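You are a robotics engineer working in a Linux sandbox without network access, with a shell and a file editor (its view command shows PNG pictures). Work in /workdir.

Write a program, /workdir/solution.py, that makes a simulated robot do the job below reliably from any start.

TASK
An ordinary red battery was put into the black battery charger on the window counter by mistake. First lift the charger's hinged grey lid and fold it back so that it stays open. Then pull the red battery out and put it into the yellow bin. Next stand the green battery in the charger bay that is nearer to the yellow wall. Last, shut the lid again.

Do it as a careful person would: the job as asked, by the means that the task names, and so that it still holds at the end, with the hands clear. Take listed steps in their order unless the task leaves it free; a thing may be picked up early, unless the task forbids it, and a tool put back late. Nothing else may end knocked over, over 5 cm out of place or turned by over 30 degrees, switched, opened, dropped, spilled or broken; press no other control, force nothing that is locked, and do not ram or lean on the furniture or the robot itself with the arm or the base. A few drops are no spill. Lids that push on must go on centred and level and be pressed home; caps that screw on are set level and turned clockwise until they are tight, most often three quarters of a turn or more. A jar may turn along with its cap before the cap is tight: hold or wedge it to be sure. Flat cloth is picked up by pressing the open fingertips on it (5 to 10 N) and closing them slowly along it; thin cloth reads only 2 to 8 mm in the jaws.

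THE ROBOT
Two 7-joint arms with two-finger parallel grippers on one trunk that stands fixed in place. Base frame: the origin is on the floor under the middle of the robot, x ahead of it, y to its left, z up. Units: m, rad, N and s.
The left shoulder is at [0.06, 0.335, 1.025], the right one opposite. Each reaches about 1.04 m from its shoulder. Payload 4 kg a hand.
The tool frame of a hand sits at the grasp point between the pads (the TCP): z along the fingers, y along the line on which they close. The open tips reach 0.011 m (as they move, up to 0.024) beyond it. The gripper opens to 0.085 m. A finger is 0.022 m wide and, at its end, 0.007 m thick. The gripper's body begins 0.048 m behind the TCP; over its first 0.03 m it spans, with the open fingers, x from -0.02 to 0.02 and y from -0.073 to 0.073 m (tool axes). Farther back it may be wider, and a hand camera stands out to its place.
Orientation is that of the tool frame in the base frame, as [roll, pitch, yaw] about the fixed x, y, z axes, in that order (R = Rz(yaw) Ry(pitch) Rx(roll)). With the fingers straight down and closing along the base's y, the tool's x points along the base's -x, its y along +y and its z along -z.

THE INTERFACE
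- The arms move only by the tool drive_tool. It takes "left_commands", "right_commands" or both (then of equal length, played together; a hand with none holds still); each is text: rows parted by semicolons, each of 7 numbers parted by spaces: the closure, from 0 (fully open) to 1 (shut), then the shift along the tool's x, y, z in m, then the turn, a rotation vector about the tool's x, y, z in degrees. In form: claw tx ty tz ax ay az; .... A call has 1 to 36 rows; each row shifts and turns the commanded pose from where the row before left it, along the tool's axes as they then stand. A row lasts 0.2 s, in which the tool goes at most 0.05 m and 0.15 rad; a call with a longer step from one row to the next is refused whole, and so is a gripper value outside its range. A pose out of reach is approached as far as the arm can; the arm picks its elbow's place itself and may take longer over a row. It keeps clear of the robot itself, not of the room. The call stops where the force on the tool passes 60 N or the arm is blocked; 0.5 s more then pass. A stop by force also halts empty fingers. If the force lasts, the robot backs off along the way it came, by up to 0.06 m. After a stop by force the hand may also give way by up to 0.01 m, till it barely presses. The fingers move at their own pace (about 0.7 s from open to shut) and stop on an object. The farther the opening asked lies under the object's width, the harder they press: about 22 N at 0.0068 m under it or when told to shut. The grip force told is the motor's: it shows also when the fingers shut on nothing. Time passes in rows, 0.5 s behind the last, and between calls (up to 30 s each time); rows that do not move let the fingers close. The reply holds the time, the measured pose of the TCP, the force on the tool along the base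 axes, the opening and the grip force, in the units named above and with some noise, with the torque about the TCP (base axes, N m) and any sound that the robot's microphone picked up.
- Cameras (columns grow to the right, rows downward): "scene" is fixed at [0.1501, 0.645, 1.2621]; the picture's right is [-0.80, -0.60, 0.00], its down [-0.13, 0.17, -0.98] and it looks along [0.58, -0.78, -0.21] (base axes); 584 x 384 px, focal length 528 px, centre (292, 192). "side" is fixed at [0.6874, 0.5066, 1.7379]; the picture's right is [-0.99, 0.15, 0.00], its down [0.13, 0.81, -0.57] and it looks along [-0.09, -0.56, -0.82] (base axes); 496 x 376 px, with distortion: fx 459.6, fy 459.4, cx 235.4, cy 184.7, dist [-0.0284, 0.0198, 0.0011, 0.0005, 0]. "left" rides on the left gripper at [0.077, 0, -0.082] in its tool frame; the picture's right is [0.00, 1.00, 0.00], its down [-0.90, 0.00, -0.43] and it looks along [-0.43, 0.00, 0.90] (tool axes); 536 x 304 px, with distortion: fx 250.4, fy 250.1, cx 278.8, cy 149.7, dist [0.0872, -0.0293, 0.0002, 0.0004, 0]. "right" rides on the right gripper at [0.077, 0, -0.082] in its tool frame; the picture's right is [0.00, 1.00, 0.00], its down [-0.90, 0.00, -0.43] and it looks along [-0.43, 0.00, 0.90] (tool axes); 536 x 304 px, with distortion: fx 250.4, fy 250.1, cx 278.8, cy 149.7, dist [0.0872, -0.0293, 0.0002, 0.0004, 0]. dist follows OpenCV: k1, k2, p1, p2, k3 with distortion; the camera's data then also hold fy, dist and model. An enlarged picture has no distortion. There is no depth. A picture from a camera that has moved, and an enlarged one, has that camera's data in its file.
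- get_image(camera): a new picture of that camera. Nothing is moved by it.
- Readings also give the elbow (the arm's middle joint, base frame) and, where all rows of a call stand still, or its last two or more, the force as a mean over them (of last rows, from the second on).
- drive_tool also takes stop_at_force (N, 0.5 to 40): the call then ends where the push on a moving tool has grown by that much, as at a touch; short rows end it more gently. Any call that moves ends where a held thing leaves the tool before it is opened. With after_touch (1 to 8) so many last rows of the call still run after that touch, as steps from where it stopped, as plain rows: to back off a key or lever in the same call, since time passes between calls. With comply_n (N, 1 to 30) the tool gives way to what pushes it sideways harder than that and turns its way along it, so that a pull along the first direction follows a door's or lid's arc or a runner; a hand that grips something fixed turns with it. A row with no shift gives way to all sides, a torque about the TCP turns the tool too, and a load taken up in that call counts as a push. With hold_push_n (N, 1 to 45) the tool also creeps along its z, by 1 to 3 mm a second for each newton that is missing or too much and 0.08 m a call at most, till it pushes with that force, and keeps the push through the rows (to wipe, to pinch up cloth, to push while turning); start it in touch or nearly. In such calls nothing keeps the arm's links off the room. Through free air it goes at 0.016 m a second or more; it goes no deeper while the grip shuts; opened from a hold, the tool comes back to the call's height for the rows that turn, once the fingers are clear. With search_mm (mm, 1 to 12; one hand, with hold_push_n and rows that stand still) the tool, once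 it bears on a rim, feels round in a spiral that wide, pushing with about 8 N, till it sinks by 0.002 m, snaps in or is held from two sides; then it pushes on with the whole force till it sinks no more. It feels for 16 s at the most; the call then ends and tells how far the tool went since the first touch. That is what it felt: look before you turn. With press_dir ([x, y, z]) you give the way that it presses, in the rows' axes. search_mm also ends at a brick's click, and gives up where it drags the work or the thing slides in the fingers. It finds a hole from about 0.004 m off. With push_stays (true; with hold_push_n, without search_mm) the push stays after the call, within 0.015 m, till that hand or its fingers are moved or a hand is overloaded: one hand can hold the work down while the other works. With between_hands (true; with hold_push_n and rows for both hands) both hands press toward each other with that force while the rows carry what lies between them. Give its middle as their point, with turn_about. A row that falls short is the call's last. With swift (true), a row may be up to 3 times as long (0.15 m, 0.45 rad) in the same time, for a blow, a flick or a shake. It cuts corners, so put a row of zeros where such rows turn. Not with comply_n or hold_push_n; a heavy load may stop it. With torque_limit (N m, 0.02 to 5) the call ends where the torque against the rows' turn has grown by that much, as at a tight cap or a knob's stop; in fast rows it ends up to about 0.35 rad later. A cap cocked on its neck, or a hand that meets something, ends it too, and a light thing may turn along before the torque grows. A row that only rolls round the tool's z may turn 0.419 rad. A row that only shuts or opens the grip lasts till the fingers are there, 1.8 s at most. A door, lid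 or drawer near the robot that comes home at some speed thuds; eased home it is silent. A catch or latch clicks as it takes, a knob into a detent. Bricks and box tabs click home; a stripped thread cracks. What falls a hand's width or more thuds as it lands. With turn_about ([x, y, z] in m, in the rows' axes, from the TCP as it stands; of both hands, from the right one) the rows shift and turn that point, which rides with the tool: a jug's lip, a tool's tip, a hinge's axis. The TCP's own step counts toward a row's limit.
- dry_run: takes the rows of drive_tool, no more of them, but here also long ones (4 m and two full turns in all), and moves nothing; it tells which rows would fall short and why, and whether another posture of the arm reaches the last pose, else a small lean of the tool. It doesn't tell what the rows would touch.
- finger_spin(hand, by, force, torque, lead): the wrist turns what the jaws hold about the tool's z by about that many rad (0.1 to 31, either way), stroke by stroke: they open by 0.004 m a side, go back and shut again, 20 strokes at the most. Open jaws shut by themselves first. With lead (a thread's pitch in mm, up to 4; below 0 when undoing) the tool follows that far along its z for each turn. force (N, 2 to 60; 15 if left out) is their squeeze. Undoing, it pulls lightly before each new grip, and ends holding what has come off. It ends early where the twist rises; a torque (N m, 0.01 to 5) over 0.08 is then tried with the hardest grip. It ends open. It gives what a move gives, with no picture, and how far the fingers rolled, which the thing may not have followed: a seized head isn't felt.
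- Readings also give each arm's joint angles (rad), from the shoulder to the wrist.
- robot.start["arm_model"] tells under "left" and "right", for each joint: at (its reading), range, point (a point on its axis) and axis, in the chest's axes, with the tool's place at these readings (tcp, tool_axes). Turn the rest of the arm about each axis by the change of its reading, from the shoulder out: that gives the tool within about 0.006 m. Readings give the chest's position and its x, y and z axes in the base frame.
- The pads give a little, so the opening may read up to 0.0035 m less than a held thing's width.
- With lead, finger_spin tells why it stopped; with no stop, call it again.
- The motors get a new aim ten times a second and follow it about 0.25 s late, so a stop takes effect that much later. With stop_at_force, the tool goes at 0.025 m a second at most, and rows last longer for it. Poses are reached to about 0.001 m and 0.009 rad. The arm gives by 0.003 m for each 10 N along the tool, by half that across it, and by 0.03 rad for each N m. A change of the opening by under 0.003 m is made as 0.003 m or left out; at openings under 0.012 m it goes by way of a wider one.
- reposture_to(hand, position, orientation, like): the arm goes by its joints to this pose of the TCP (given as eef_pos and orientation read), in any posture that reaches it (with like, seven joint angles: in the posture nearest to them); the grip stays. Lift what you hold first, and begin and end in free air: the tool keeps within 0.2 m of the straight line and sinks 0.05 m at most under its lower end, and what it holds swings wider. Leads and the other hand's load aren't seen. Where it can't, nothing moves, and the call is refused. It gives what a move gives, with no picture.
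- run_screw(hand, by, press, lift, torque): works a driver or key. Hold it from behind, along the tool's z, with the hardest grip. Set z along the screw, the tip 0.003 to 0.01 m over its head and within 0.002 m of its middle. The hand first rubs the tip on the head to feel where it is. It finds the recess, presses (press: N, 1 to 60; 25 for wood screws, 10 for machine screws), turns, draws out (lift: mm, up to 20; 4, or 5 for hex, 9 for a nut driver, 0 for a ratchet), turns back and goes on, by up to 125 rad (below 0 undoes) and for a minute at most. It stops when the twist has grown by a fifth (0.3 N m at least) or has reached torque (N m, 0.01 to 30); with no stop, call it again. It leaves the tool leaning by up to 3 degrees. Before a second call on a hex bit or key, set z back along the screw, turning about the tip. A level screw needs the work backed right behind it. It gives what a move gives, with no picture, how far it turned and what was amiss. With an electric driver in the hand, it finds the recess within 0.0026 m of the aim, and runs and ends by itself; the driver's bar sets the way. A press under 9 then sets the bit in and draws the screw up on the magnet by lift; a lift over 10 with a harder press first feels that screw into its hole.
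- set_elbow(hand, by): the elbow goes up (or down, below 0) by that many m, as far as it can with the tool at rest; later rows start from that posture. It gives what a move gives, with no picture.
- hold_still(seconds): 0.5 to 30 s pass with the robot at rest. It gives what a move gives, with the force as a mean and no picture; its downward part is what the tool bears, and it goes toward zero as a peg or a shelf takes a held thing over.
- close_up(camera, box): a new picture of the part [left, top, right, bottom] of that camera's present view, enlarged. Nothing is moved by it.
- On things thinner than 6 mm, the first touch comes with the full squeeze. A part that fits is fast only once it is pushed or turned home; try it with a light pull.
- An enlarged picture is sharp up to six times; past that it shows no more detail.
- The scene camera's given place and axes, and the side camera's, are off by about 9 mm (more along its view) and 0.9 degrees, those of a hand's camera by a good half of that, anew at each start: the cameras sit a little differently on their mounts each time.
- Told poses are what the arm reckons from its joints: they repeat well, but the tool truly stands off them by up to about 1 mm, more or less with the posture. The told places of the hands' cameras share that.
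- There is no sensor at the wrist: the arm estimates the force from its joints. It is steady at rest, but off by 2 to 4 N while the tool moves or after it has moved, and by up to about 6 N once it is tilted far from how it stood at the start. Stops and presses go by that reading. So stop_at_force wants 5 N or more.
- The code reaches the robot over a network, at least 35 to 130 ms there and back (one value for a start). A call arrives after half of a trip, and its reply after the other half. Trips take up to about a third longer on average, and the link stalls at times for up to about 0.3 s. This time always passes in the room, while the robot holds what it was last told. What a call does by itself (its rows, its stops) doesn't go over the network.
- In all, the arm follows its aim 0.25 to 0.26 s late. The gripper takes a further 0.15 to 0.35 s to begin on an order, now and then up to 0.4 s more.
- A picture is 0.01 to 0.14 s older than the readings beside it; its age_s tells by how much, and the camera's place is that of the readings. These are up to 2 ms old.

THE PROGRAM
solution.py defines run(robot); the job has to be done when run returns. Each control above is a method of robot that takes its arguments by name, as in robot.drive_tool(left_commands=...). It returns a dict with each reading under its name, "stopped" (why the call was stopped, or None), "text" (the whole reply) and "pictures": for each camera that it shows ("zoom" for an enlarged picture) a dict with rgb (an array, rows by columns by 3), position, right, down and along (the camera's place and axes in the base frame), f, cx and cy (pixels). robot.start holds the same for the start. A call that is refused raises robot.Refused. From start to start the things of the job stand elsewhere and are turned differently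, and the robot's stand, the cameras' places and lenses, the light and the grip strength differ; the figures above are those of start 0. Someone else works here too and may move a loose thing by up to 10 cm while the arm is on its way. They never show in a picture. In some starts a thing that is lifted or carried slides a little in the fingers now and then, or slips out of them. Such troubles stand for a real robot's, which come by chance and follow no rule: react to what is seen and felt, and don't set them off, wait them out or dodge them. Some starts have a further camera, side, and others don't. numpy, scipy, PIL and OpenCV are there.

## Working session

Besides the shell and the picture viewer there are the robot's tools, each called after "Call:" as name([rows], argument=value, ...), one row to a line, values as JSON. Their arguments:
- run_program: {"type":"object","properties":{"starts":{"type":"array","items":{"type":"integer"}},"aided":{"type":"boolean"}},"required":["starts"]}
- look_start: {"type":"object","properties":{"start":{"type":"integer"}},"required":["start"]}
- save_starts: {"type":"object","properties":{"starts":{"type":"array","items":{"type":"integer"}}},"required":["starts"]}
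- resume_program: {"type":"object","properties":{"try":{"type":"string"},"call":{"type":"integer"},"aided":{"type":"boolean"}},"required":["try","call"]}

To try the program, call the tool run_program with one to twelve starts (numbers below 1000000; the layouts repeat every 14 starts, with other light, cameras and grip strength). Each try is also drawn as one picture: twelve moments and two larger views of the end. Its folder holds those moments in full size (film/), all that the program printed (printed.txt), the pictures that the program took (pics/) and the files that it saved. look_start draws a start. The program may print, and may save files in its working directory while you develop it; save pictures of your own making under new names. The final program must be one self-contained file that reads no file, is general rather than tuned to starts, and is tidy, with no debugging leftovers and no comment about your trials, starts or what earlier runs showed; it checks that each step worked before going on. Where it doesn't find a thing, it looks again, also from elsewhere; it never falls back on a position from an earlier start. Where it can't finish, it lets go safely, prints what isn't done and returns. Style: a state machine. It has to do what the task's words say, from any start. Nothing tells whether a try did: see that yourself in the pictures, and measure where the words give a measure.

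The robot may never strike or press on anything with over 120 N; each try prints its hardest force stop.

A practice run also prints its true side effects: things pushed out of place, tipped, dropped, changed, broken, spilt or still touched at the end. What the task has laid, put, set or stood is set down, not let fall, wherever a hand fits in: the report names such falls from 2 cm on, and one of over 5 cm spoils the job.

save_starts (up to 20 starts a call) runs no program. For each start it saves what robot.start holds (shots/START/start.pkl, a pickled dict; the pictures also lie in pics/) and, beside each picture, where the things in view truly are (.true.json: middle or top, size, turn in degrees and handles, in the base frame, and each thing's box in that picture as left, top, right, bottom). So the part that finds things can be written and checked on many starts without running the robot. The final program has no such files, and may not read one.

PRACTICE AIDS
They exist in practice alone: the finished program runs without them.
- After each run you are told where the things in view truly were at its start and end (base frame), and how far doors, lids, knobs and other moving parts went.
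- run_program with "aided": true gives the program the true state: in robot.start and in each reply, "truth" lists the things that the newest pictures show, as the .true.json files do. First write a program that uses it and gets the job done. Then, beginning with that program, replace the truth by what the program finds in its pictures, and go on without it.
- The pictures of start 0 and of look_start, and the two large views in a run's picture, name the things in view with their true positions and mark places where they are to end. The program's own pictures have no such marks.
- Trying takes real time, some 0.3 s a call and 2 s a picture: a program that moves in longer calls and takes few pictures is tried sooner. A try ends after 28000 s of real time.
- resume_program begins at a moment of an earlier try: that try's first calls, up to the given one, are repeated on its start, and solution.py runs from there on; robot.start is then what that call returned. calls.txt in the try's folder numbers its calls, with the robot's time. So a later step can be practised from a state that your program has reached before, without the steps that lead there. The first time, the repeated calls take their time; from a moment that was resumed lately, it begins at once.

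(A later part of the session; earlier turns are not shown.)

```bash
cd /workdir && cat src/b_view.py src/c_models.py
```

```text
# ---------------------------------------------------------------- pictures and outline fitting

class View:
    """An undistorted picture with its pinhole camera; free marks the pixels that show the room."""

    def __init__(self, picture, mount=np.zeros(6)):
        self.f, self.centre = picture["f"], np.array([picture["cx"], picture["cy"]])
        rgb = np.ascontiguousarray(picture["rgb"], dtype=np.uint8)
        self.free = np.ones(rgb.shape[:2], np.uint8)
        if picture.get("dist") is not None:
            cx, cy = self.centre
            lens = np.array([[self.f, 0, cx], [0, picture.get("fy", self.f), cy], [0, 0, 1]])
            plain = np.array([[self.f, 0, cx], [0, self.f, cy], [0, 0, 1]])
            maps = cv2.initUndistortRectifyMap(lens, np.array(picture["dist"], float), None, plain,
                                               rgb.shape[1::-1], cv2.CV_32FC1)
            rgb = cv2.remap(rgb, *maps, cv2.INTER_LINEAR, borderMode=cv2.BORDER_REPLICATE)
            self.free = cv2.remap(self.free, *maps, cv2.INTER_NEAREST)
        self.rgb = cv2.GaussianBlur(rgb.astype(np.float32), (0, 0), 0.7)
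        told = Rotation.from_matrix(np.array([picture[k] for k in ("right", "down", "along")]).T).as_matrix()
        self.told = np.array(picture["position"], float), told
        self.origin = self.told[0] + told @ mount[:3]
        self.axes = told @ Rotation.from_rotvec(mount[3:]).as_matrix()

    def depth(self, points):
        return (points - self.origin) @ self.axes[:, 2]

    def project(self, points):
        local = (points - self.origin) @ self.axes
        return self.centre + self.f * local[..., :2] / np.maximum(local[..., 2:], 0.005)

    def rays(self, pixels):
        plane = (np.asarray(pixels, float) - self.centre) / self.f
        return np.concatenate([plane, np.ones_like(plane[..., :1])], -1) @ self.axes.T

    def on_level(self, pixels, height):
        rays = self.rays(pixels)
        return self.origin + rays * (height - self.origin[2]) / np.minimum(rays[..., 2:], -1e-3)

    def cover(self, parts, grow=0):
        """The pixels that convex parts cover."""
        mask = np.zeros_like(self.free)
        for part in parts:
            pixels = np.clip(self.project(part), -2e4, 2e4)
            cv2.fillConvexPoly(mask, cv2.convexHull(np.round(pixels * 8).astype(np.int32)), 1, shift=3)
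        return spread(mask, grow)

    def hide(self, parts, grow=2):
        self.free = self.free & (1 - self.cover(parts, grow))


def spread(mask, pixels):
    """Grow a mask, or shrink it for a negative number of pixels."""
    if not pixels:
        return mask
    kernel = cv2.getStructuringElement(cv2.MORPH_ELLIPSE, (2 * abs(int(pixels)) + 1,) * 2)
    return (cv2.dilate if pixels > 0 else cv2.erode)(mask, kernel)


def sample(image, pixels, how=cv2.INTER_LINEAR):
    """Values of an image at rows by columns of pixels; zero outside it."""
    pixels = np.ascontiguousarray(pixels, dtype=np.float32)
    return np.concatenate([cv2.remap(image, pixels[row:row + 30000], None, how)
                           for row in range(0, len(pixels), 30000)])


# A convex piece of a model.  step tells how the picture changes on leaving its outline:
# 1 brighter, -1 darker, 0 anyhow.  hidden_by lists the other pieces that blot the outline out.
# With facing, the outline shows only from that side.
Piece = namedtuple("Piece", "points step hidden_by facing", defaults=(0, (), None))
Fit = namedtuple("Fit", "values support count")


def outline(view, pieces, spacing=5.0):
    """Marks along the visible outlines: the two corners of each, its share between them, normal, step."""
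    pixels = [view.project(piece.points) for piece in pieces]
    first = np.cumsum([0] + [len(p) for p in pixels])
    marks = []
    for piece, corners, offset in zip(pieces, pixels, first):
        if piece.facing is not None and piece.facing @ (view.origin - piece.points.mean(0)) < 0:
            continue
        hull = cv2.convexHull(corners.astype(np.float32), returnPoints=False).ravel()
        after = np.roll(hull, -1)
        sides = corners[after] - corners[hull]
        lengths = np.maximum(np.linalg.norm(sides, axis=1), 1e-6)
        ends = np.cumsum(lengths)
        places = np.arange(spacing / 2, min(ends[-1], 2e4), spacing)
        if not len(places):
            continue
        side = np.searchsorted(ends, places)
        share = 1 - (ends[side] - places) / lengths[side]
        spots = corners[hull[side]] + share[:, None] * sides[side]
        normals = sides[side][:, ::-1] * [1, -1] / lengths[side, None]
        normals *= np.sign(((spots - corners.mean(0)) * normals).sum(1))[:, None]
        free = view.free & (1 - view.cover([pieces[k].points for k in piece.hidden_by]))
        probes = spots[:, None] + normals[:, None] * np.array([2.0, 4.0])[:, None]
        seen = sample(free, probes, cv2.INTER_NEAREST).all(1)
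        seen &= sample(view.free, (spots - 3 * normals)[:, None], cv2.INTER_NEAREST)[:, 0] > 0
        marks.append(np.column_stack([hull[side] + offset, after[side] + offset, share, normals,
                                      np.full(len(side), piece.step)])[seen])
    return np.vstack(marks) if marks else np.zeros((0, 6))


def mark_pixels(view, pieces, marks):
    pixels = view.project(np.vstack([piece.points for piece in pieces]))
    share = marks[:, 2:3]
    return pixels[marks[:, 0].astype(int)] * (1 - share) + pixels[marks[:, 1].astype(int)] * share


def find_edges(view, spots, normals, steps, reach):
    """How far along each normal the nearest clear edge lies, and its strength."""
    offsets = np.arange(-np.ceil(reach) - 2, np.ceil(reach) + 3)
    line = spots[:, None] + normals[:, None] * offsets[:, None]
    along = normals[:, None, ::-1] * [1, -1]
    profile = sum(sample(view.rgb, line + k * along) for k in (-1.5, 0, 1.5)) / 3
    change = (profile[:, 2:] - profile[:, :-2]) / (2 * np.sqrt(profile.mean((1, 2), keepdims=True) + 8))
    strength = np.where(steps[:, None] == 0, np.sqrt((change ** 2).mean(2)),
                        np.maximum(change.mean(2) * steps[:, None], 0))
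    free = sample(view.free, line, cv2.INTER_NEAREST) > 0
    peak = strength[:, 1:-1]
    usable = (peak >= strength[:, :-2]) & (peak >= strength[:, 2:]) & free[:, :-4] & free[:, 4:]
    score = usable * peak * np.exp(-(offsets[2:-2] / reach) ** 2)
    rows, best = np.arange(len(spots)), score.argmax(1)
    before, top, behind = (strength[rows, best + k] for k in range(3))
    fine = np.clip(0.5 * (before - behind) / np.minimum(before - 2 * top + behind, -1e-6), -0.5, 0.5)
    return offsets[best + 2] + fine, top * usable[rows, best]


def fit_outline(views, model, guess, doubt, reaches, start=None):
    """Move a model's values till its outlines lie on the pictures' edges.

    model(values) gives the pieces; doubt is how far each value may be from the guess;
    reaches are the search distances in metres, round by round.  The support is the share
    of the outline that ends up on an edge.
    """
    guess, doubt = np.array(guess, float), np.array(doubt, float)
    values = guess if start is None else np.array(start, float)
    support, count = 0.0, 0
    for reach in reaches:
        pieces, found = model(values), []
        for view in views:
            marks = outline(view, pieces)
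            if len(marks):
                scale = view.f / max(view.depth(pieces[0].points).mean(), 0.03)
                spots, normals = mark_pixels(view, pieces, marks), marks[:, 3:5]
                shift, strength = find_edges(view, spots, normals, marks[:, 5], max(reach * scale, 2.0))
                found.append((view, marks, spots + shift[:, None] * normals, strength,
                              max(reach * scale / 4, 0.5), max(0.0005 * scale, 1.5)))
        if not found:
            return Fit(values, 0.0, 0)
        strength = np.concatenate([item[3] for item in found])
        slack, near = (np.concatenate([np.full(len(item[3]), item[k]) for item in found]) for k in (4, 5))
        weight = np.clip((strength - 0.1) / 0.6, 0, 1)

        def misses(trial):
            moved = model(trial)
            return np.concatenate([((mark_pixels(view, moved, marks) - edge) * marks[:, 3:5]).sum(1)
                                   for view, marks, edge, *_ in found])

        miss = misses(values)
        slope = np.array([(misses(values + 0.01 * step) - miss) / 0.01 for step in np.diag(doubt)]).T
        move = np.zeros(len(values))
        for _ in range(8):
            trust = 0.1 * weight / (slack ** 2 + (miss + slope @ move) ** 2)
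            move = -np.linalg.solve(slope.T * trust @ slope + np.eye(len(values)),
                                    slope.T * trust @ miss + (values - guess) / doubt)
        values = values + move * doubt
        support = float(np.mean((np.abs(misses(values)) < near) & (strength > 0.25)))
        count = len(strength)
    return Fit(values, support, count)




# ---------------------------------------------------------------- the hand's own shape (tool frame)

FULL_OPENING = 0.085
PAD_SIDE, PAD_LENGTH = 0.011, 0.0375


def tip_reach(opening):
    """How far the fingertips stand out beyond the TCP; they swing on links."""
    return np.sqrt(0.057 ** 2 - (opening / 2 - 0.0055) ** 2) - 0.0327


def finger_parts(opening):
    tip, inner = tip_reach(opening), opening / 2
    parts = []
    for side in (-1, 1):
        def block(half, ys, zs):
            return box((-half, half), side * np.array(ys), zs)
        parts += [
            block(PAD_SIDE, (inner, inner + 0.007), (tip - PAD_LENGTH, tip)),
            np.vstack([block(0.0075, (inner + 0.006, inner + 0.013), (tip - 0.01, tip - 0.007)),
                       block(0.0075, (inner + 0.006, inner + 0.017), (tip - 0.045, tip - 0.014))]),
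            np.vstack([block(0.0135, (inner + 0.001, inner + 0.014), (tip - 0.053, tip - 0.039)),
                       block(0.0135, (inner + 0.025, inner + 0.044), (tip - 0.068, tip - 0.054))]),
            np.vstack([block(0.0195, (inner + 0.001, inner + 0.014), (tip - 0.053, tip - 0.041)),
                       block(0.0195, (0.006, 0.02), (-0.085, -0.073))]),
            np.vstack([block(0.0135, (inner + 0.028, inner + 0.044), (tip - 0.068, tip - 0.054)),
                       block(0.0135, (0.03, 0.066), (-0.09, -0.075))])]
    return parts


BODY_PARTS = [box((-0.02, 0.02), (-0.04, 0.04), (-0.08, -0.048)),
              box((-0.055, -0.03), (-0.022, 0.022), (-0.117, -0.08)),
              box((0.03, 0.094), (-0.015, 0.015), (-0.115, -0.08)),
              box((0.0, 0.08), (-0.05, 0.05), (-0.158, -0.137))]
WRIST_RINGS = rings(np.zeros(3), Z, [(z, 0.038 if z > -0.13 else 0.047) for z in np.arange(-0.08, -0.36, -0.008)])


@functools.lru_cache(maxsize=None)
def hand_points(opening):
    """Points all over the hand and the wrist."""
    shares = np.linspace(0, 1, 15)[:, None, None, None]
    points = np.vstack([(part[:, None] * shares + part * (1 - shares)).reshape(-1, 3)
                        for part in finger_parts(opening) + BODY_PARTS])
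    pads = np.vstack([part for part in finger_parts(opening)[::5]])
    return np.vstack([pads, points[np.unique(np.round(points / 0.007), axis=0, return_index=True)[1]], WRIST_RINGS])


def pad_faces(opening):
    """The light side faces of the two pads."""
    tip = tip_reach(opening)
    return [box((0.0116, 0.0116), side * (opening / 2 + np.array([0.00106, 0.00605])), (tip - 0.0371, tip - 0.0034))
            for side in (-1, 1)]


# ---------------------------------------------------------------- the things of the job

COUNTER_HEIGHT = 0.88     # as built; the survey corrects it if the charger clearly stands higher or lower

# The charger's frame lies on the counter under its middle, x toward its back; the lid's lies on the hinge.
BASE = box((-0.0581, 0.0592), (-0.069, 0.069), (0.004, 0.0348), 0.0045)
BACK = box((0.0444, 0.0605), (-0.0698, 0.0698), (0.033, 0.089), 0.0043)
PLATE = box((-0.0955, 0.0003), (-0.0696, 0.0696), (-0.0072, 0.0006), 0.0038)
TAB = box((-0.1135, -0.092), (-0.0252, 0.0252), (-0.007, 0.0004), 0.0036)
HINGE = np.array([0.055, 0.0, 0.097])
BAY, BAY_DEPTH = np.array([-0.01, 0.03, 0.035]), 0.022
LID_OPEN = 100.0

BIN_HALF, BIN_HEIGHT, BIN_FLOOR = np.array([0.069, 0.099]), 0.09, 0.004

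RADIUS, LENGTH = 0.013, 0.05
SLEEVE = (-0.0212, 0.0104)  # the coloured stretch, from the battery's middle toward its top


class Charger(namedtuple("Charger", "place yaw lid")):
    @property
    def pose(self):
        return Pose(self.place, turn(Z, self.yaw))

    @property
    def is_open(self):
        return self.lid > LID_OPEN - 12

    @property
    def is_shut(self):
        return self.lid < 4

    def lid_pose(self, angle):
        return Pose(self.pose.world(HINGE), self.pose.axes @ turn(Y, angle))

    def bay(self, side):
        """The middle of a bay's floor; side is 1 for the left bay and -1 for the right."""
        return self.pose.world(BAY * [1, side, 1])

    def pieces(self):
        lid = self.lid_pose(self.lid)
        return [Piece(self.pose.world(BASE), 1, (1, 2, 3)), Piece(self.pose.world(BACK), 1, (0, 2, 3)),
                Piece(lid.world(PLATE), 0, (3,) if self.lid < 20 else (0, 1, 3)), Piece(lid.world(TAB), 0, (2,))]

    def points(self):
        return np.vstack([piece.points for piece in self.pieces()])

    def seat(self, side):
        """A battery as it stands in a bay."""
        return Battery(self.bay(side) + LENGTH / 2 * Z, Z)

    def bay_of(self, battery):
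        """The side of the bay that a battery stands in, else None."""
        return next((side for side in (-1, 1) if battery and battery.axis[2] > 0.9
                     and distance(battery.centre, self.seat(side).centre) < 0.008), None)

    def solids(self, bay_height):
        """Its parts, with a block of the given height for each bay."""
        block = box((-0.019, 0.019), (-0.019, 0.019), (0, bay_height))
        return [piece.points for piece in self.pieces()] + [self.pose.world(BAY * [1, side, 1] + block) for side in (-1, 1)]


class Bin(namedtuple("Bin", "place yaw")):
    @property
    def pose(self):
        return Pose(self.place, turn(Z, self.yaw))

    def points(self):
        return self.pose.world(box(*(BIN_HALF[:, None] * [-1, 1]), (0, BIN_HEIGHT)))

    def walls(self):
        (x, y), heights = BIN_HALF, (0, BIN_HEIGHT)
        return [self.pose.world(side * box(xs, ys, heights) * [1, 1, side]) for side in (-1, 1)
                for xs, ys in (((x - 0.002, x), (-y, y)), ((-x, x), (y - 0.002, y)))]

    def holds(self, point):
        local = self.pose.local(point)
        return bool((np.abs(local[:2]) < BIN_HALF).all() and local[2] < BIN_HEIGHT - RADIUS)


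class Battery(namedtuple("Battery", "centre axis")):
    """The axis runs from the foot to the top."""

    @property
    def foot(self):
        return self.centre - self.axis * LENGTH / 2

    def section(self, *levels):
        return rings(self.centre, self.axis, levels)

    def points(self):
        return self.section((-LENGTH / 2, RADIUS), (0, RADIUS), (LENGTH / 2, RADIUS))

    def pieces(self):
        """The outlines of the whole, of the sleeve and of the end, as seen from above and from below."""
        top, foot = [(0.0208, 0.0132), (0.0229, 0.0124)], [(-0.0248, 0.0126), (-0.023, 0.0132)]
        low, high = ([(along, 0.0132)] for along in SLEEVE)
        return ([Piece(self.section(*levels), facing=self.axis) for levels in (top + low, top + high, top[1:])]
                + [Piece(self.section(*levels), facing=-self.axis) for levels in (foot + top, foot + high, foot + low)])

    def into(self, pose):
        return Battery(pose.local(self.centre), self.axis @ pose.axes)

    def out_of(self, pose):
        return Battery(pose.world(self.centre), pose.axes @ self.axis)
```

```bash
cd /workdir && cat src/e_map.py; cat rec.py devrun.py build.sh ed.py sm.sh lg.sh mk.py ds.py t15.py
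```

```text
# ---------------------------------------------------------------- what stands in the way

def edge_points(view, others, level):
    """Points on the outlines of all things in a picture, by matching it against other pictures."""
    heights = level + np.arange(-0.03, 0.23, 0.005)
    grey = np.sqrt(view.rgb.mean(2))
    slopes = [np.int16(cv2.Sobel(grey, cv2.CV_32F, *order, scale=12.5)) for order in ((1, 0), (0, 1))]
    pixels = np.argwhere(cv2.Canny(*slopes, 5, 7.5, L2gradient=True) * spread(view.free, -4))[::2, ::-1]
    pixels = pixels[np.abs(view.on_level(pixels, level)[:, :2] - (0.85, 0.0)).max(1) < 0.8]
    if not len(pixels):
        return np.zeros((0, 3))
    patches = pixels[:, None] + grid(*[np.linspace(-3, 3, 5)] * 2)
    own = sample(grey, patches)
    own -= own.mean(1, keepdims=True)
    rays = view.rays(patches)
    match = np.zeros((len(others), len(heights), len(pixels)))
    for scores, other in zip(match, others):
        other_grey = np.sqrt(other.rgb.mean(2))
        u, v, w = np.float32(np.moveaxis(rays / rays[..., 2:] @ other.axes, -1, 0)).copy()
        x, y, z = ((view.origin - other.origin) @ other.axes).tolist()
        for score, drop in zip(scores, (heights - view.origin[2]).tolist()):
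            scale = other.f / np.maximum(z + drop * w, 0.01)
            there = np.dstack([(x + drop * u) * scale + float(other.centre[0]),
                               (y + drop * v) * scale + float(other.centre[1])])
            theirs = sample(other_grey, there)
            theirs -= theirs.mean(1, keepdims=True)
            seen = sample(other.free, there[:, ::4], cv2.INTER_NEAREST).all(1)
            score[:] = seen * 2 * (own * theirs).sum(1) / ((own ** 2).sum(1) + (theirs ** 2).sum(1) + 0.1)
    match = np.sort(match, 0)[1:].mean(0)
    best = match.argmax(0)
    rival = np.where(np.abs(heights[:, None] - heights[best]) > 0.03, match, 0).max(0)
    sure = (match.max(0) > np.maximum(0.7, rival + 0.1)) & (best > 0) & (best < len(heights) - 1)
    return view.on_level(pixels[sure], heights[best[sure], None])


def point_cloud(views, level):
    """The outline points that at least three pictures agree on, without stray specks."""
    clouds = [edge_points(view, sorted(views, key=lambda other: np.linalg.norm(other.origin - view.origin))[1:5], level)
              for view in views]
    points = np.vstack(clouds)
    votes = sum(np.isfinite(cKDTree(cloud).query(points, distance_upper_bound=0.007)[0]) for cloud in clouds)
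    points = points[votes >= 3]
    return points[cKDTree(points).query_ball_point(points, 0.015, return_length=True) >= 18]


class Room:
    """A height map of the counter, from outline points and from the solids that are known."""
    CELL, CORNER, SHAPE = 0.004, np.array([0.2, -0.9]), (260, 450)
    MARGINS = np.array([0, 1, 2, 3, 4, 6, 8])

    def __init__(self, level, points, solids):
        self.level = level
        heights = np.zeros(self.SHAPE, np.float32)
        points = points[points[:, 2] > level + 0.009]
        np.maximum.at(heights, self.cells(points), points[:, 2] + 0.002 + 0.05 * (points[:, 2] - level))
        heights = cv2.morphologyEx(heights, cv2.MORPH_CLOSE, cv2.getStructuringElement(cv2.MORPH_ELLIPSE, (7, 7)))
        for solid in solids:
            footprint = cv2.convexHull(np.int32(self.cells(solid)[::-1]).T.copy())
            heights = np.maximum(heights, cv2.fillConvexPoly(np.zeros_like(heights), footprint, solid[:, 2].max()))
        self.heights = np.dstack([spread(heights, margin) for margin in self.MARGINS])

    def cells(self, points):
        cells = np.clip(np.floor((points[:, :2] - self.CORNER) / self.CELL), 0, np.array(self.SHAPE) - 1)
        return tuple(cells.astype(int).T)

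    def gap(self, points):
        """How near points come to anything that stands on the counter, up to 0.036 m."""
        above = np.maximum((points[:, 2:] - self.heights[self.cells(points)]).min(0), 0)
        return min(np.hypot(above, self.MARGINS * self.CELL).min(), 0.036)

    def risk(self, points):
        """The cost of a hand at these points: nothing in the open, without limit in touch."""
        low = points[:, 2] < self.level + 0.055
        gaps = np.array([self.gap(part) for part in (points[low], points[~low]) if len(part)])
        if gaps.min() < 0.004 or points[:, 2].min() < self.level + 0.002:
            return np.inf
        return float((0.03 / gaps - 0.03 / 0.036).sum())

    def is_open(self, points):
        """Whether there is enough room round these points for a fast move."""
        return points[:, 2].min() > self.level + 0.06 and self.gap(points) >= 0.03

    def free_places(self, places, count):
        """Those of the places that lie farthest from everything."""
        clearance = self.CELL * cv2.distanceTransform(np.uint8(self.heights[..., 0] == 0), cv2.DIST_L2, 5)
        score = np.minimum(clearance[self.cells(places)], 0.07) - 0.1 * np.linalg.norm(places - places.mean(0), axis=1)
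        return peaks(places, np.where(clearance[self.cells(places)] > 0.04, score, -np.inf), count, 0.07)

    def in_sight(self, eye, target, clear_from):
        distances = np.arange(clear_from, distance(eye, target), 0.004)[:, None]
        return self.gap(target + distances * unit(eye - target)) > 0.01


# ---------------------------------------------------------------- ways to hold a battery (tool frame)

GRIP_POINT = np.array([0.0, 0.0, 0.019])
OPEN_ACROSS, OPEN_ENDWISE = 0.05, 0.074


def hold_across(tilt):
    """The battery by its middle; it stands upright when the fingers are tilted so."""
    return Battery(GRIP_POINT, Z @ aim(tilt))


def hold_high(tilt, free=BAY_DEPTH + 0.004):
    """The same by its upper part, which leaves so much of it free under the fingertips."""
    axis = Z @ aim(tilt)
    lowest = np.array([-PAD_SIDE * np.sign(tilt), 0, tip_reach(2 * RADIUS)])
    return Battery(GRIP_POINT + axis * ((lowest - GRIP_POINT) @ axis + LENGTH / 2 - free), axis)


# Holds with their costs: those that reach into a bay, and the others.
HIGH_HOLDS = [(abs(tilt - 45) / 20, hold_high(tilt)) for tilt in range(35, 66, 5)]
OTHER_HOLDS = ([(cost, hold_high(tilt, free)) for cost, free in ((0.5, 0.026), (1.0, 0.033)) for tilt in range(-30, 31, 5)]
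               + [(1.0, hold_across(tilt)) for tilt in range(-180, 180, 15)]
               + [(1.5, Battery(GRIP_POINT + aside * X, side * Y)) for side in (-1, 1) for aside in (-0.006, 0, 0.006)])


def opening_for(hold):
    return OPEN_ENDWISE if abs(hold.axis[1]) > 0.7 else OPEN_ACROSS


def poses_for(hold, battery, step=10):
    """Tool poses all round a battery at which the hand has it in the given hold."""
    aligned = np.column_stack([*square_to(battery.axis), battery.axis]) @ np.array([*square_to(hold.axis), hold.axis])
    turned = (turn(battery.axis, spin) @ aligned for spin in range(0, 360, step))
    return [Pose(battery.centre - axes @ hold.centre, axes) for axes in turned]


def resting_poses(place):
    """A battery on the counter at this place: upright, or lying with its foot away from the robot."""
    return [Battery(place + LENGTH / 2 * Z, Z)] + [Battery(place + RADIUS * Z, turn(Z, heading) @ -X)
                                                   for heading in range(-90, 91, 45)]


# ---------------------------------------------------------------- ways to work the lid with shut fingers

def lifting_path(charger, axes):
    """In under the tab, up along the lid's arc with the upper corner of the fingertips, and back."""
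    corner, back = np.array([PAD_SIDE, 0, tip_reach(0)]), -0.05 * axes[:, 2]

    def under(angle, gap=0.0):
        return Pose(charger.lid_pose(angle).world(np.array([-0.102, 0, -0.007 - gap])) - axes @ corner, axes)

    start = max(charger.lid - 3, 0)
    entry, arc = under(start, 0.012), [under(angle) for angle in np.linspace(start, LID_OPEN - 1, 20)]
    return [entry.shifted(back), entry, *arc, arc[-1].shifted(back)]


def shutting_path(charger, axes):
    """Over the tab, then down along the lid's arc with the underside of the fingers; the last step presses it home."""
    corner = np.array([-PAD_SIDE, 0, tip_reach(0)])

    def over(angle):
        lid = charger.lid_pose(angle)
        overhang = 0.025 * max(axes[:, 2], lid.axes[:, 0], key=lambda direction: direction[2])
        return Pose(lid.world(np.array([-0.1125, 0, 0])) + overhang - axes @ corner, axes)

    arc = [over(angle) for angle in np.linspace(max(charger.lid - 2, 6), 6, 20)]
    return [over(charger.lid).shifted(0.015 * Z), *arc, over(-3)]


# ---- dev recorder
import pickle as _pk
def log(*a):
    with open('log.txt','a') as f: print(*a,file=f)
np.set_printoptions(precision=4,suppress=True,linewidth=220)
class Rec:
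    def __init__(s,robot):
        s.r=robot;s.start=robot.start;s.Refused=robot.Refused;s.n=0;s.T={};s.last=robot.start;s.tag='x';s.extra={};s.upd(robot.start)
    def upd(s,r):
        for t in r.get('truth',[]): s.T[t['name']]=t
    def __getattr__(s,name):
        def call(**kw):
            r=getattr(s.r,name)(**kw);s.upd(r)
            if name in('get_image','close_up'):
                s.n+=1;pc=dict(list(r['pictures'].values())[0]);im=pc.pop('rgb');f=f'k{s.n:03d}_{s.tag}'
                d={k:v for k,v in s.last.items() if k not in('pictures','truth','arm_model','text')};d.update(pic=pc,all=dict(s.T),camera=kw['camera'],seen=[t['name'] for t in r.get('truth',[])],**s.extra)
                cv2.imwrite(f+'.png',im[:,:,::-1]);_pk.dump(d,open(f+'.pkl','wb'))
            elif name=='dry_run': log('   dry',repr(r['text'][:400]))
            else:
                s.last=r;h='right' if 'right_commands' in kw else 'left'
                extra=[l[:200] for l in r['text'].split('\n') if not l.startswith(('left','right','chest','clock'))]
                R=Rotation.from_euler('xyz',r[h+'_orientation']).as_matrix()
                log(f"{r['clock']} {s.tag} {h[0]} {np.array(r[h+'_eef_pos'])} t{angle_between(R[:,2],-Z):.0f} h{heading_of(R[:,2]):.0f} F{r[h+'_force']} o{r[h+'_opening']} g{r[h+'_gripper_force']} q{np.round(r[h+'_joint angles'],1)} e{np.round(r[h+'_elbow'],2)} {name if name!='drive_tool' else ''}",{k:v for k,v in kw.items() if 'commands' not in k} or '',extra or '')
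            return r
        return call

# ---- dev harness: tags, truth comparisons
def _wrap(cls,name,after):
    f=getattr(cls,name)
    def g(self,*a,**k):
        try: r=f(self,*a,**k)
        except Trouble as e: log('!!',name,e);raise
        try: after(self,r,*a)
        except Exception as e: log('devlog',name,repr(e))
        return r
    setattr(cls,name,g)
_N={'red':'battery','green':'rechargeable battery'}
def _T(j,n): return np.array(j.robot.T[n]['centre'])
def _mm(v): return np.round(np.array(v)*1000,1)
def _ch(j,r,*a):
    if j.robot.T: log('   charger',_mm(j.charger.place-_T(j,'battery charger')+[0,0,.044]),round(j.charger.yaw,1),'lid',round(j.charger.lid,1),j.robot.T['battery charger lid']['now'])
    else: log('   charger',j.charger.place,round(j.charger.yaw,1),'lid',round(j.charger.lid,1))
def _bat(j,r,c): log('   battery',c,r and (r.centre,r.axis.round(2)),(_mm(r.centre-_T(j,_N[c])),j.robot.T[_N[c]]['tilt']) if r and j.robot.T else '')
def _hold(j,r):
    b=j.left.load.out_of(j.left.pose);log('   held: foot-bay',_mm(b.foot-j.charger.bay(j.wall_side)),np.degrees(b.axis[:2]).round(1),'hold',_mm(j.left.load.centre),(_mm(b.centre-_T(j,_N[j.held])),j.robot.T[_N[j.held]]['tilt']) if j.robot.T else '')
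_wrap(Job,'watch_charger',_ch);_wrap(Job,'recheck_charger',_ch);_wrap(Job,'look_into_bays',_bat);_wrap(Job,'search',_bat);_wrap(Job,'measure_hold',_hold)
_wrap(Job,'watch_bin',lambda j,r:log('   bin',j.bin.place,round(j.bin.yaw,1),'moved',_mm(r),_mm(j.bin.place-_T(j,'parts bin'))[:2] if j.robot.T else ''))
_wrap(Job,'survey',lambda j,r:(log('   spots',{k:np.round(v,3).tolist() for k,v in j.spots.items()},'decoys',len(j.decoys),'wall',j.wall_side,'level',j.level),_pk.dump((tuple(j.charger),tuple(j.bin),j.clutter.astype('f4')),open(f'map{j.visits[State.SURVEY]}.pkl','wb'))))
_wrap(Job,'take',lambda j,r,c,b,g:log('   grasp cost',[round(x.cost,2) for x in g[:3]],len(g)))
_wrap(Arm,'drive',lambda a,r,way:log('      err',_mm(a.pose.place-way[-1].place),np.degrees(Rotation.from_matrix(a.pose.axes@way[-1].axes.T).as_rotvec()).round(1)))
def _support(name):
    f=globals()[name]
    def g(*a,**k):
        r=f(*a,**k);_S.append(f'{name[4:7]}{r[1]:.2f}');return r
    globals()[name]=g
_S=[];_support('fit_charger');_support('fit_battery')
_log0=log
def log(*a):
    if _S: _log0('      sup',' '.join(_S));_S.clear()
    _log0(*a)
def _state(name):
    f=getattr(Job,name)
    def g(self):
        self.robot.tag=name.replace('_','');log('==',name)
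        try: return f(self)
        except Trouble as e: log('!!',name,e);raise
    setattr(Job,name,g)
for _s in State:
    if _s is not State.END: _state(_s.name.lower())
def run(robot):
    Job(Rec(robot)).run()
#!/bin/bash
# build.sh            -> clean solution.py ; build.sh dev [extra.py] -> with recorder
cd /workdir
if [ "$1" = dev ]; then cat src/*.py rec.py devrun.py $2 > solution.py; else cat src/*.py > solution.py; fi
python3 -m pyflakes solution.py 2>/dev/null; python3 -c "import solution"
def sub(p,*pairs):
    p='/workdir/src/'+p;s=open(p).read()
    for a,b in pairs:
        assert s.count(a)==1,(p,a,s.count(a));s=s.replace(a,b)
    open(p,'w').write(s)
def cut(p,a,b,new=''):
    p='/workdir/src/'+p;s=open(p).read();i=s.index(a);k=s.index(b,i) if b else len(s);open(p,'w').write(s[:i]+new+s[k:])
#!/bin/bash
for d in "$@"; do echo "#### $d"; grep -E "^(==|!!|   (charger|battery|held|bin|grasp|spots)|devlog)|fall short|stopped|heard" $d/log.txt | sed -E 's/ q\[[^]]*\]//; s/ e\[[^]]*\]//; s/np.float64//g; s/array//g' | cut -c1-${W:-170}; done
#!/bin/bash
# lg.sh run  -> condensed log
grep -v "^   dry 'every" $1/log.txt | sed -E 's/ q\[[^]]*\]//; s/ e\[[^]]*\]//' | cut -c1-${2:-170}
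import sys,cv2,numpy as np
# mk.py out cols scale files...
out,cols,sc=sys.argv[1],int(sys.argv[2]),float(sys.argv[3])
ims=[]
for f in sys.argv[4:]:
    im=cv2.imread(f); im=cv2.resize(im,None,fx=sc,fy=sc,interpolation=cv2.INTER_CUBIC if sc>1 else cv2.INTER_AREA)
    cv2.putText(im,'/'.join(f.split('/')[-3:]).replace('/pics','')[:-4],(3,12),0,.42,(255,0,255),1); ims.append(im)
H=max(i.shape[0] for i in ims);W=max(i.shape[1] for i in ims)
rows=-(-len(ims)//cols);c=np.zeros((rows*H,cols*W,3),np.uint8)
for k,i in enumerate(ims): c[k//cols*H:k//cols*H+i.shape[0],k%cols*W:k%cols*W+i.shape[1]]=i
cv2.imwrite(out,c)
from dv import *
import time,os
def use(*letters):
    S={};exec(src(*letters),S);return S
S=use();globals().update(S)
NEW=['runs/007_start24']+[f'runs/008_start{i}' for i in(21,25,28,29,32,33)]
def files(r,tag): return sorted(glob.glob(f'{r}/k*_{tag}.png'))
def P_of(d,h='left'): return Pose(*pose(d,h))
def mount(r,h='left'):
    d,c=kload(files(r,'pads' if h=='left' else 'rpads')[-1]);return find_mount(View(c),P_of(d,h),d[h+'_opening'])
def vload(f,m,h='left'):
    d,c=kload(f);v=View(c,m);v.hide([P_of(d,h).world(q) for q in finger_parts(max(d[h+'_opening'],0))],int(.015*v.f));v.d=d;return v
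def views(r,tag,m): return [vload(f,m) for f in files(r,tag)]
def truth(r,tag='survey',n=-1): return {**kload(files(r,'*')[-1])[0]['all'],**kload(files(r,tag)[n])[0]['all']}
from ds import *
class Fake:
    start=pickle.load(open('shots/0/start.pkl','rb'));Refused=Exception
G='rechargeable battery'
def job(r,tag='survey'):
    T=truth(r,tag);j=Job(Fake);j.views=views(r,tag,mount(r))
    j.charger=Charger(np.array(T['battery charger']['centre'])-[0,0,.044],0,T['battery charger lid']['now']);j.bin=Bin(np.array([*T['parts bin']['centre'][:2],.88]),T['parts bin']['yaw']+90);j.wall_side=1
    for v in j.views: v.hide([j.charger.points(),j.bin.points()])
    j.left.reading=dict(Fake.start);j.T=T;j.charger=j.charger._replace(lid=100.);return j
def th(R): return round(angle_between(R[:,2],-Z)),round(heading_of(R[:,2])),round(float(R[2,0]),1)
def show(room,g): return [(round(float(x.cost),2),th(x.pose.axes),round(float(room.gap(x.pose.world(hand_points(opening_for(x.hold))))),3),opening_for(x.hold)) for x in g[:2]]
if __name__=='__main__':
  for r in NEW:
   for tag,ins,n,c in(('survey','standing',G,'green'),('lostred','lyingred','battery','red'),('lostgreen','lyinggreen',G,'green')):
    if not files(r,ins): continue
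    j=job(r,tag);T=truth(r,ins)
    b=Battery(np.array(j.T[G]['centre']),Z) if tag=='survey' else find_battery(views(r,ins,mount(r))[1::2],c,np.array(T[n]['centre']),.88)
    if b is None: print(r[-2:],tag,'not found',T[n]['centre']);continue
    room=j.room_round(b);t=time.time();g=j.left.grasps(room,b,HIGH_HOLDS);o=j.left.grasps(room,b,OTHER_HOLDS)
    print(r[-2:],tag,b.centre.round(3),b.axis.round(1),'H',len(g),show(room,g)[:1],'O',len(o),show(room,o)[:1],round(time.time()-t,1))
```

View /workdir/v/a.png

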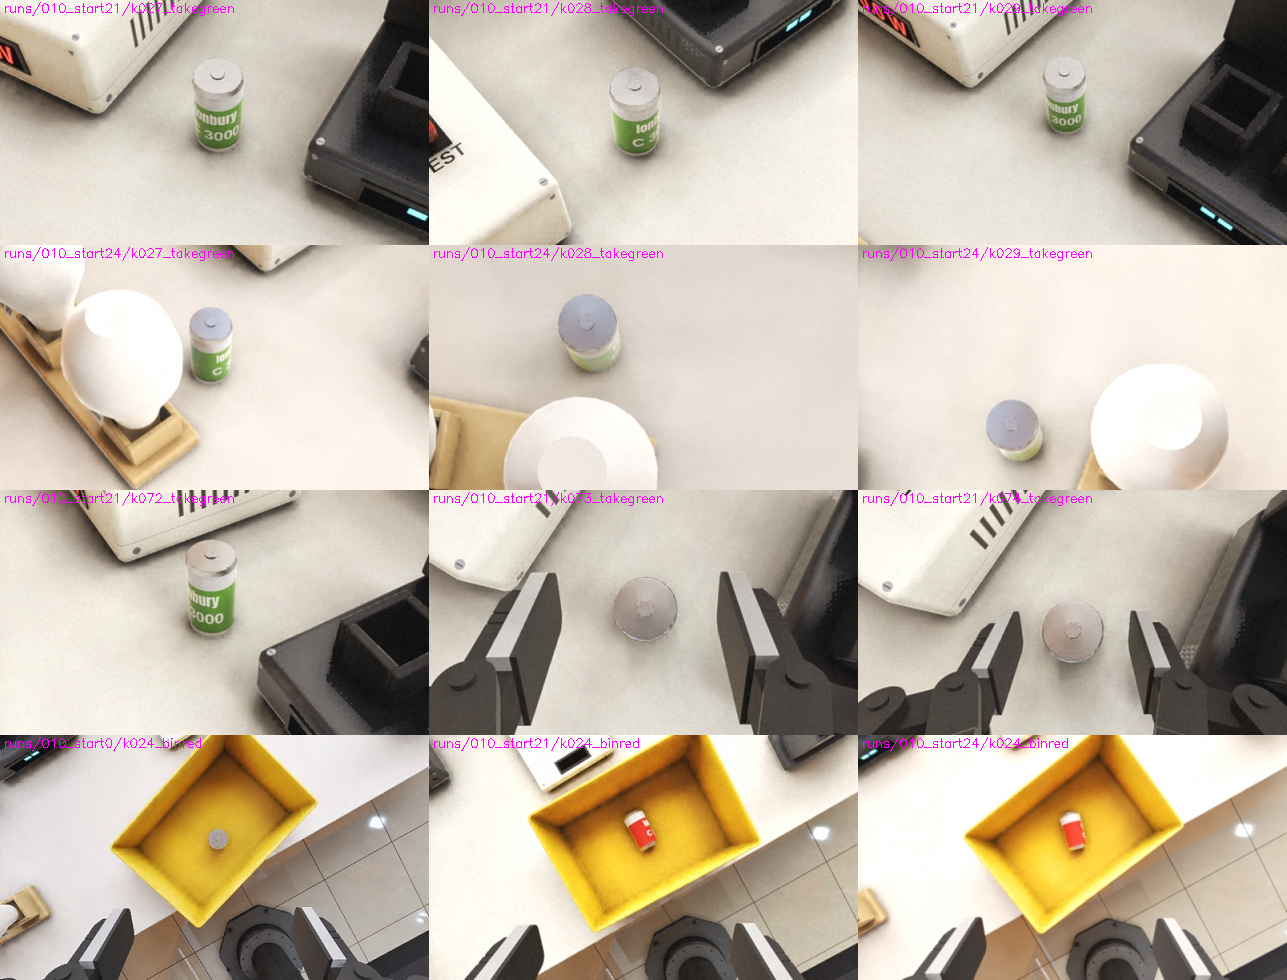

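```bash
cd /workdir && W=200 ./sm.sh runs/010_start21 runs/010_start24 | head -120; cat dv.py
```

```text
#### runs/010_start21
== get_ready
== survey
   spots {'red': [[0.828, 0.204, 0.943], [0.864, 0.198, 0.907]], 'green': [[0.792, 0.294, 0.895], [0.768, 0.264, 0.931], [0.75, 0.234, 0.967]]} decoys 10 wall 1 level 0.88
== open_lid
   charger [0.7 0.4 0.2] 0.1 lid -0.2 -0.0
   charger [0.5 0.8 0.5] 0.2 lid -0.3 -0.0
   charger [1.5 0.6 0. ] 0.4 lid 97.0 99.0
== take_red
   charger [1.2 0.8 0.1] 0.4 lid 97.8 99.0
   battery red (([0.8377, 0.2003, 0.9401]), ([0., 0., 1.])) (([-0.3,  0.3,  0.1]), 0)
   grasp cost [(0.23), (0.39), (0.4)] 81
== bin_red
   bin [ 0.5912 -0.0811  0.88  ] -1.3 moved 1.4 [ 0.2 -0.1]
   bin [ 0.5913 -0.0797  0.88  ] -1.5 moved 1.7 [0.3 1.3]
107.3 binred l [ 0.5929 -0.0815  0.9413] t15 h0 F[0.3, -0.6, 1.9] o0.0255 g25.5  {'stop_at_force': 6.0} ["stopped in row 13 (left hand): the force on the tool changed by as much as was asked; the comm
== take_green
   charger [0.5 1.5 0.1] 0.6 lid 97.5 99.0
   battery green None 
!! search the green battery is not to be seen
!! take_green the green battery is not to be seen
== recover
== survey
   spots {'red': [[0.6, -0.078, 0.895], [0.594, -0.054, 0.943], [0.582, -0.018, 0.979]], 'green': [[0.792, 0.294, 0.895], [0.768, 0.264, 0.931], [0.75, 0.234, 0.967]]} decoys 10 wall 1 level 0.88
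== take_green
   charger [ 0.5  0.6 -0. ] 0.4 lid 98.5 99.0
   battery green None 
!! search the green battery is not to be seen
!! take_green the green battery is not to be seen
== recover
== survey
   spots {'red': [[0.606, -0.078, 0.895], [0.594, -0.06, 0.943], [0.492, 0.12, 0.895]], 'green': [[0.792, 0.288, 0.895], [0.774, 0.258, 0.931], [0.762, 0.306, 0.943]]} decoys 10 wall 1 level 0.88
== take_green
   charger [0.8 0.8 0. ] 0.4 lid 97.6 99.0
   battery green None 
   battery green (([0.7963, 0.2955, 0.905 ]), ([0., 0., 1.])) (([0.3, 0.5, 0. ]), 0)
   grasp cost [(2.18), (2.24), (2.25)] 49
== stand_green
   charger [1.6 0.9 0. ] 0.4 lid 96.6 99.0
   charger [0.1 0.9 0.1] 0.3 lid 98.5 99.0
   held: foot-bay [-0.   1.3 32.3] [ 3.2 -0.7] hold [-8.7 -0.4 27.5] (([-0.7,  0.8, -0.7]), 1)
   charger [ 0.6  0.8 -0.2] 0.3 lid 98.2 99.0
   held: foot-bay [-0.5 -0.6 31.3] [-0.3  0.1] hold [-8.6 -0.4 27.4] (([-0.2,  1.3,  0. ]), 4)
302.8 standgreen l [0.8267 0.2028 0.9866] t44 h-10 F[0.7, 1.6, 2.5] o0.0255 g25.6  {'stop_at_force': 6.0} ["stopped in row 15 (left hand): the force on the tool changed by as much as was asked; the co
   charger [ 0.3  0.7 -0.1] 0.3 lid 98.3 99.0
   held: foot-bay [ 0.2 -0.2 31.8] [0.2 0.1] hold [-8.5  0.1 27. ] (([-0.6,  0.5, -0.3]), 3)
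310.4 standgreen l [0.8265 0.2028 0.9869] t43 h-10 F[-2.4, 0.8, 0.5] o0.0255 g25.9  {'stop_at_force': 6.0} ["stopped in row 15 (left hand): the force on the tool changed by as much as was asked; the c
   charger [ 0.4  1.2 -0. ] 0.3 lid 98.2 99.0
   held: foot-bay [-0.   0.4 31.3] [-0.1  0.2] hold [-8.5 -0.5 27.5] (([0.2, 1.6, 0.3]), 3)
317.3 standgreen l [0.8276 0.2026 0.9872] t43 h-10 F[-0.1, 0.4, 1.6] o0.0255 g25.6  {'stop_at_force': 6.0} ["stopped in row 16 (left hand): the force on the tool changed by as much as was asked; the c
   charger [ 0.4  1.  -0.1] 0.3 lid 98.3 99.0
   held: foot-bay [ 0.8  0.4 31.2] [0.5 0.1] hold [-8.3 -0.8 27.1] (([-0.6,  0.4, -0.9]), 3)
   charger [ 0.9  0.2 -0. ] 0.4 lid 97.0 99.1
   battery green (([0.8385, 0.1991, 0.94  ]), ([0., 0., 1.])) (([-0.5,  0.1, -0. ]), 0)
== shut_lid
   charger [1.5 0.8 0. ] 0.4 lid 96.7 99.1
356.9 shutlid l [0.8019 0.1735 0.9976] t62 h-12 F[0.3, -0.4, 2.9] o0.0 g16.3  {'stop_at_force': 6.0} ['heard: thud', "stopped in row 14 (left hand): the force on the tool changed by as much as was ask
== shut_lid
   charger [1.  0.8 0.3] 0.2 lid -0.3 -0.0
#### runs/010_start24
== get_ready
== survey
   spots {'red': [[0.87, 0.102, 0.943], [0.906, 0.09, 0.907]], 'green': [[0.732, 0.222, 0.895], [0.714, 0.192, 0.931], [0.684, 0.174, 0.967]]} decoys 10 wall 1 level 0.88
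== open_lid
   charger [-0.6  0.2 -0.5] -0.2 lid 0.0 -0.0
   charger [ 0.2  0.2 -0.8] -0.3 lid -0.1 -0.0
   charger [ 0.2  0.3 -0.4] -0.3 lid 98.6 99.4
== take_red
   charger [ 0.   0.5 -0.4] -0.3 lid 98.6 99.4
   battery red (([0.8863, 0.0997, 0.9396]), ([0., 0., 1.])) (([-1.7, -0.3, -0.4]), 0)
   grasp cost [(0.3), (0.33), (0.47)] 53
== bin_red
   bin [ 0.6083 -0.1116  0.88  ] 7.5 moved 2.6 [-2.7  0.4]
   bin [ 0.6097 -0.1119  0.88  ] 7.7 moved 1.8 [-1.3  0.1]
109.8 binred l [ 0.6097 -0.1119  0.9406] t15 h-15 F[1.6, -1.9, 0.1] o0.0257 g21.6  {'stop_at_force': 6.0} ["stopped in row 14 (left hand): the force on the tool changed by as much as was asked; the co
== take_green
   charger [-0.1  0.1 -0.4] -0.3 lid 99.5 99.4
   battery green None 
!! search the green battery is not to be seen
!! take_green the green battery is not to be seen
== recover
== survey
   spots {'red': [[0.618, -0.114, 0.895], [0.6, -0.084, 0.943], [0.594, -0.048, 0.979], [0.48, 0.072, 0.895], [0.594, -0.108, 0.991]], 'green': [[0.732, 0.222, 0.895], [0.714, 0.192, 0.931], [0.708, 0
== take_green
   charger [-0.7  0.5 -0.5] -0.4 lid 99.9 99.4
   battery green None 
!! search the green battery is not to be seen
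!! take_green the green battery is not to be seen
== recover
== survey
   spots {'red': [[0.612, -0.114, 0.895], [0.606, -0.084, 0.943], [0.6, -0.048, 0.979], [0.768, 0.348, 0.967], [0.6, -0.12, 0.979]], 'green': [[0.732, 0.222, 0.895], [0.714, 0.192, 0.931], [0.69, 0.16
== take_green
   charger [-1.2 -0.  -0.5] -0.4 lid 100.3 99.4
   battery green None 
   battery green (([0.7364, 0.2248, 0.905 ]), ([0., 0., 1.])) (([0.4, 0.8, 0. ]), 0)
!! take the green battery is not where it was
!! take_green the green battery is not where it was
== recover
== survey
   spots {'red': [[0.618, -0.114, 0.895], [0.606, -0.084, 0.943], [0.6, -0.048, 0.979], [0.492, 0.048, 0.895]], 'green': [[0.732, 0.15, 0.895], [0.708, 0.126, 0.943], [0.678, 0.102, 0.979]]} decoys 10
== take_green
   charger [-0.8  0.  -0.6] -0.4 lid 100.0 99.4
   battery green None 
   battery green (([0.7373, 0.1526, 0.905 ]), ([0., 0., 1.])) (([ 0.3, -0.4,  0. ]), 0)
   grasp cost [(3.33), (3.62), (4.21)] 8
== stand_green
   charger [ 0.5  0.4 -0.3] -0.3 lid 98.2 99.4
   charger [-0.5  0.6 -0.5] -0.5 lid 100.0 99.4
   held: foot-bay [-2.6  0.5 31.4] [ 6.3 -1.3] hold [-11.1  -0.1  26.9] (([-1.1, -0.4, -0.2]), 0)
   charger [ 0.1  0.8 -0.4] -0.7 lid 99.1 99.4
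   held: foot-bay [ 1.3 -0.7 32.5] [-2.1  0.5] hold [-9.8 -0.6 26.6] (([-1.2,  0.5,  0.1]), 7)
351.3 standgreen l [0.8756 0.1032 0.9865] t50 h-10 F[3.2, -1.3, 0.4] o0.0259 g21.7  {'stop_at_force': 6.0} ["stopped in row 15 (left hand): the force on the tool changed by as much as was asked; the c
   charger [-0.2  0.3 -0.4] -0.5 lid 99.6 99.4
   held: foot-bay [ 0.3 -0.1 32.7] [-0.1  0.2] hold [-9.2  0.5 26.2] (([-0.7, -0.6,  2.2]), 5)
358.2 standgreen l [0.8747 0.1034 0.9865] t50 h-10 F[1.5, 0.0, 2.1] o0.0259 g21.8  {'stop_at_force': 6.0} ["stopped in row 12 (left hand): the force on the tool changed by as much as was asked; the co
   charger [-0.2  0.5 -0.6] -0.5 lid 99.8 99.4
   held: foot-bay [-0.7  0.1 29.5] [ 1.9 -0.3] hold [-11.   -0.   27.6] (([-0.9,  0.5, -0.1]), 5)
364.6 standgreen l [0.8744 0.1029 0.9854] t52 h-10 F[2.1, -0.3, 0.5] o0.0259 g21.6  {'stop_at_force': 6.0} ["stopped in row 17 (left hand): the force on the tool changed by as much as was asked; the c
   charger [ 0.4  0.5 -0.6] -0.7 lid 99.0 99.4
   held: foot-bay [ 2.  -0.1 32.7] [-1.   0.2] hold [-10.7   0.2  27.4] (([-0.6, -0.3,  0.1]), 6)
from cu import *
import glob as _g
def src(*names):
    return ''.join(open(f).read() for f in sorted(_g.glob('/workdir/src/*.py')) if not names or f.split('/')[-1][0] in names)
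RUNS=['runs/005_start0','runs/005_start1']+[f'runs/006_start{i}' for i in range(2,14)]
def kf(run,tag,n=0):
    fs=sorted(_g.glob(f'{run}/k*_{tag}.png'));return kload(fs[n]) if len(fs)>n else (None,None)
def draw(S,view,pieces,sc=1):
    im=np.clip(view.rgb,0,255).astype(np.uint8)[:,:,::-1].copy();im[view.free==0]=(im[view.free==0]*.7+np.array([60,0,0])).astype(np.uint8)
    im=cv2.resize(im,None,fx=sc,fy=sc,interpolation=cv2.INTER_CUBIC)
    if pieces:
        m=S['outline'](view,pieces)
        for u,v in S['mark_pixels'](view,pieces,m): cv2.circle(im,(int(((u+.5)*sc-.5)*8),int(((v+.5)*sc-.5)*8)),6,(255,0,255),-1,shift=3)
    return im
def tile(ims,cols,out='v/a.png',labels=None):
    H=max(i.shape[0] for i in ims);W=max(i.shape[1] for i in ims)
    rows=-(-len(ims)//cols);c=np.zeros((rows*H,cols*W,3),np.uint8)
    for k,i in enumerate(ims):
        i=i.copy()
        if labels: cv2.putText(i,str(labels[k]),(3,14),0,.5,(0,0,255),1)
        c[k//cols*H:k//cols*H+i.shape[0],k%cols*W:k%cols*W+i.shape[1]]=i
    cv2.imwrite(out,c)
```

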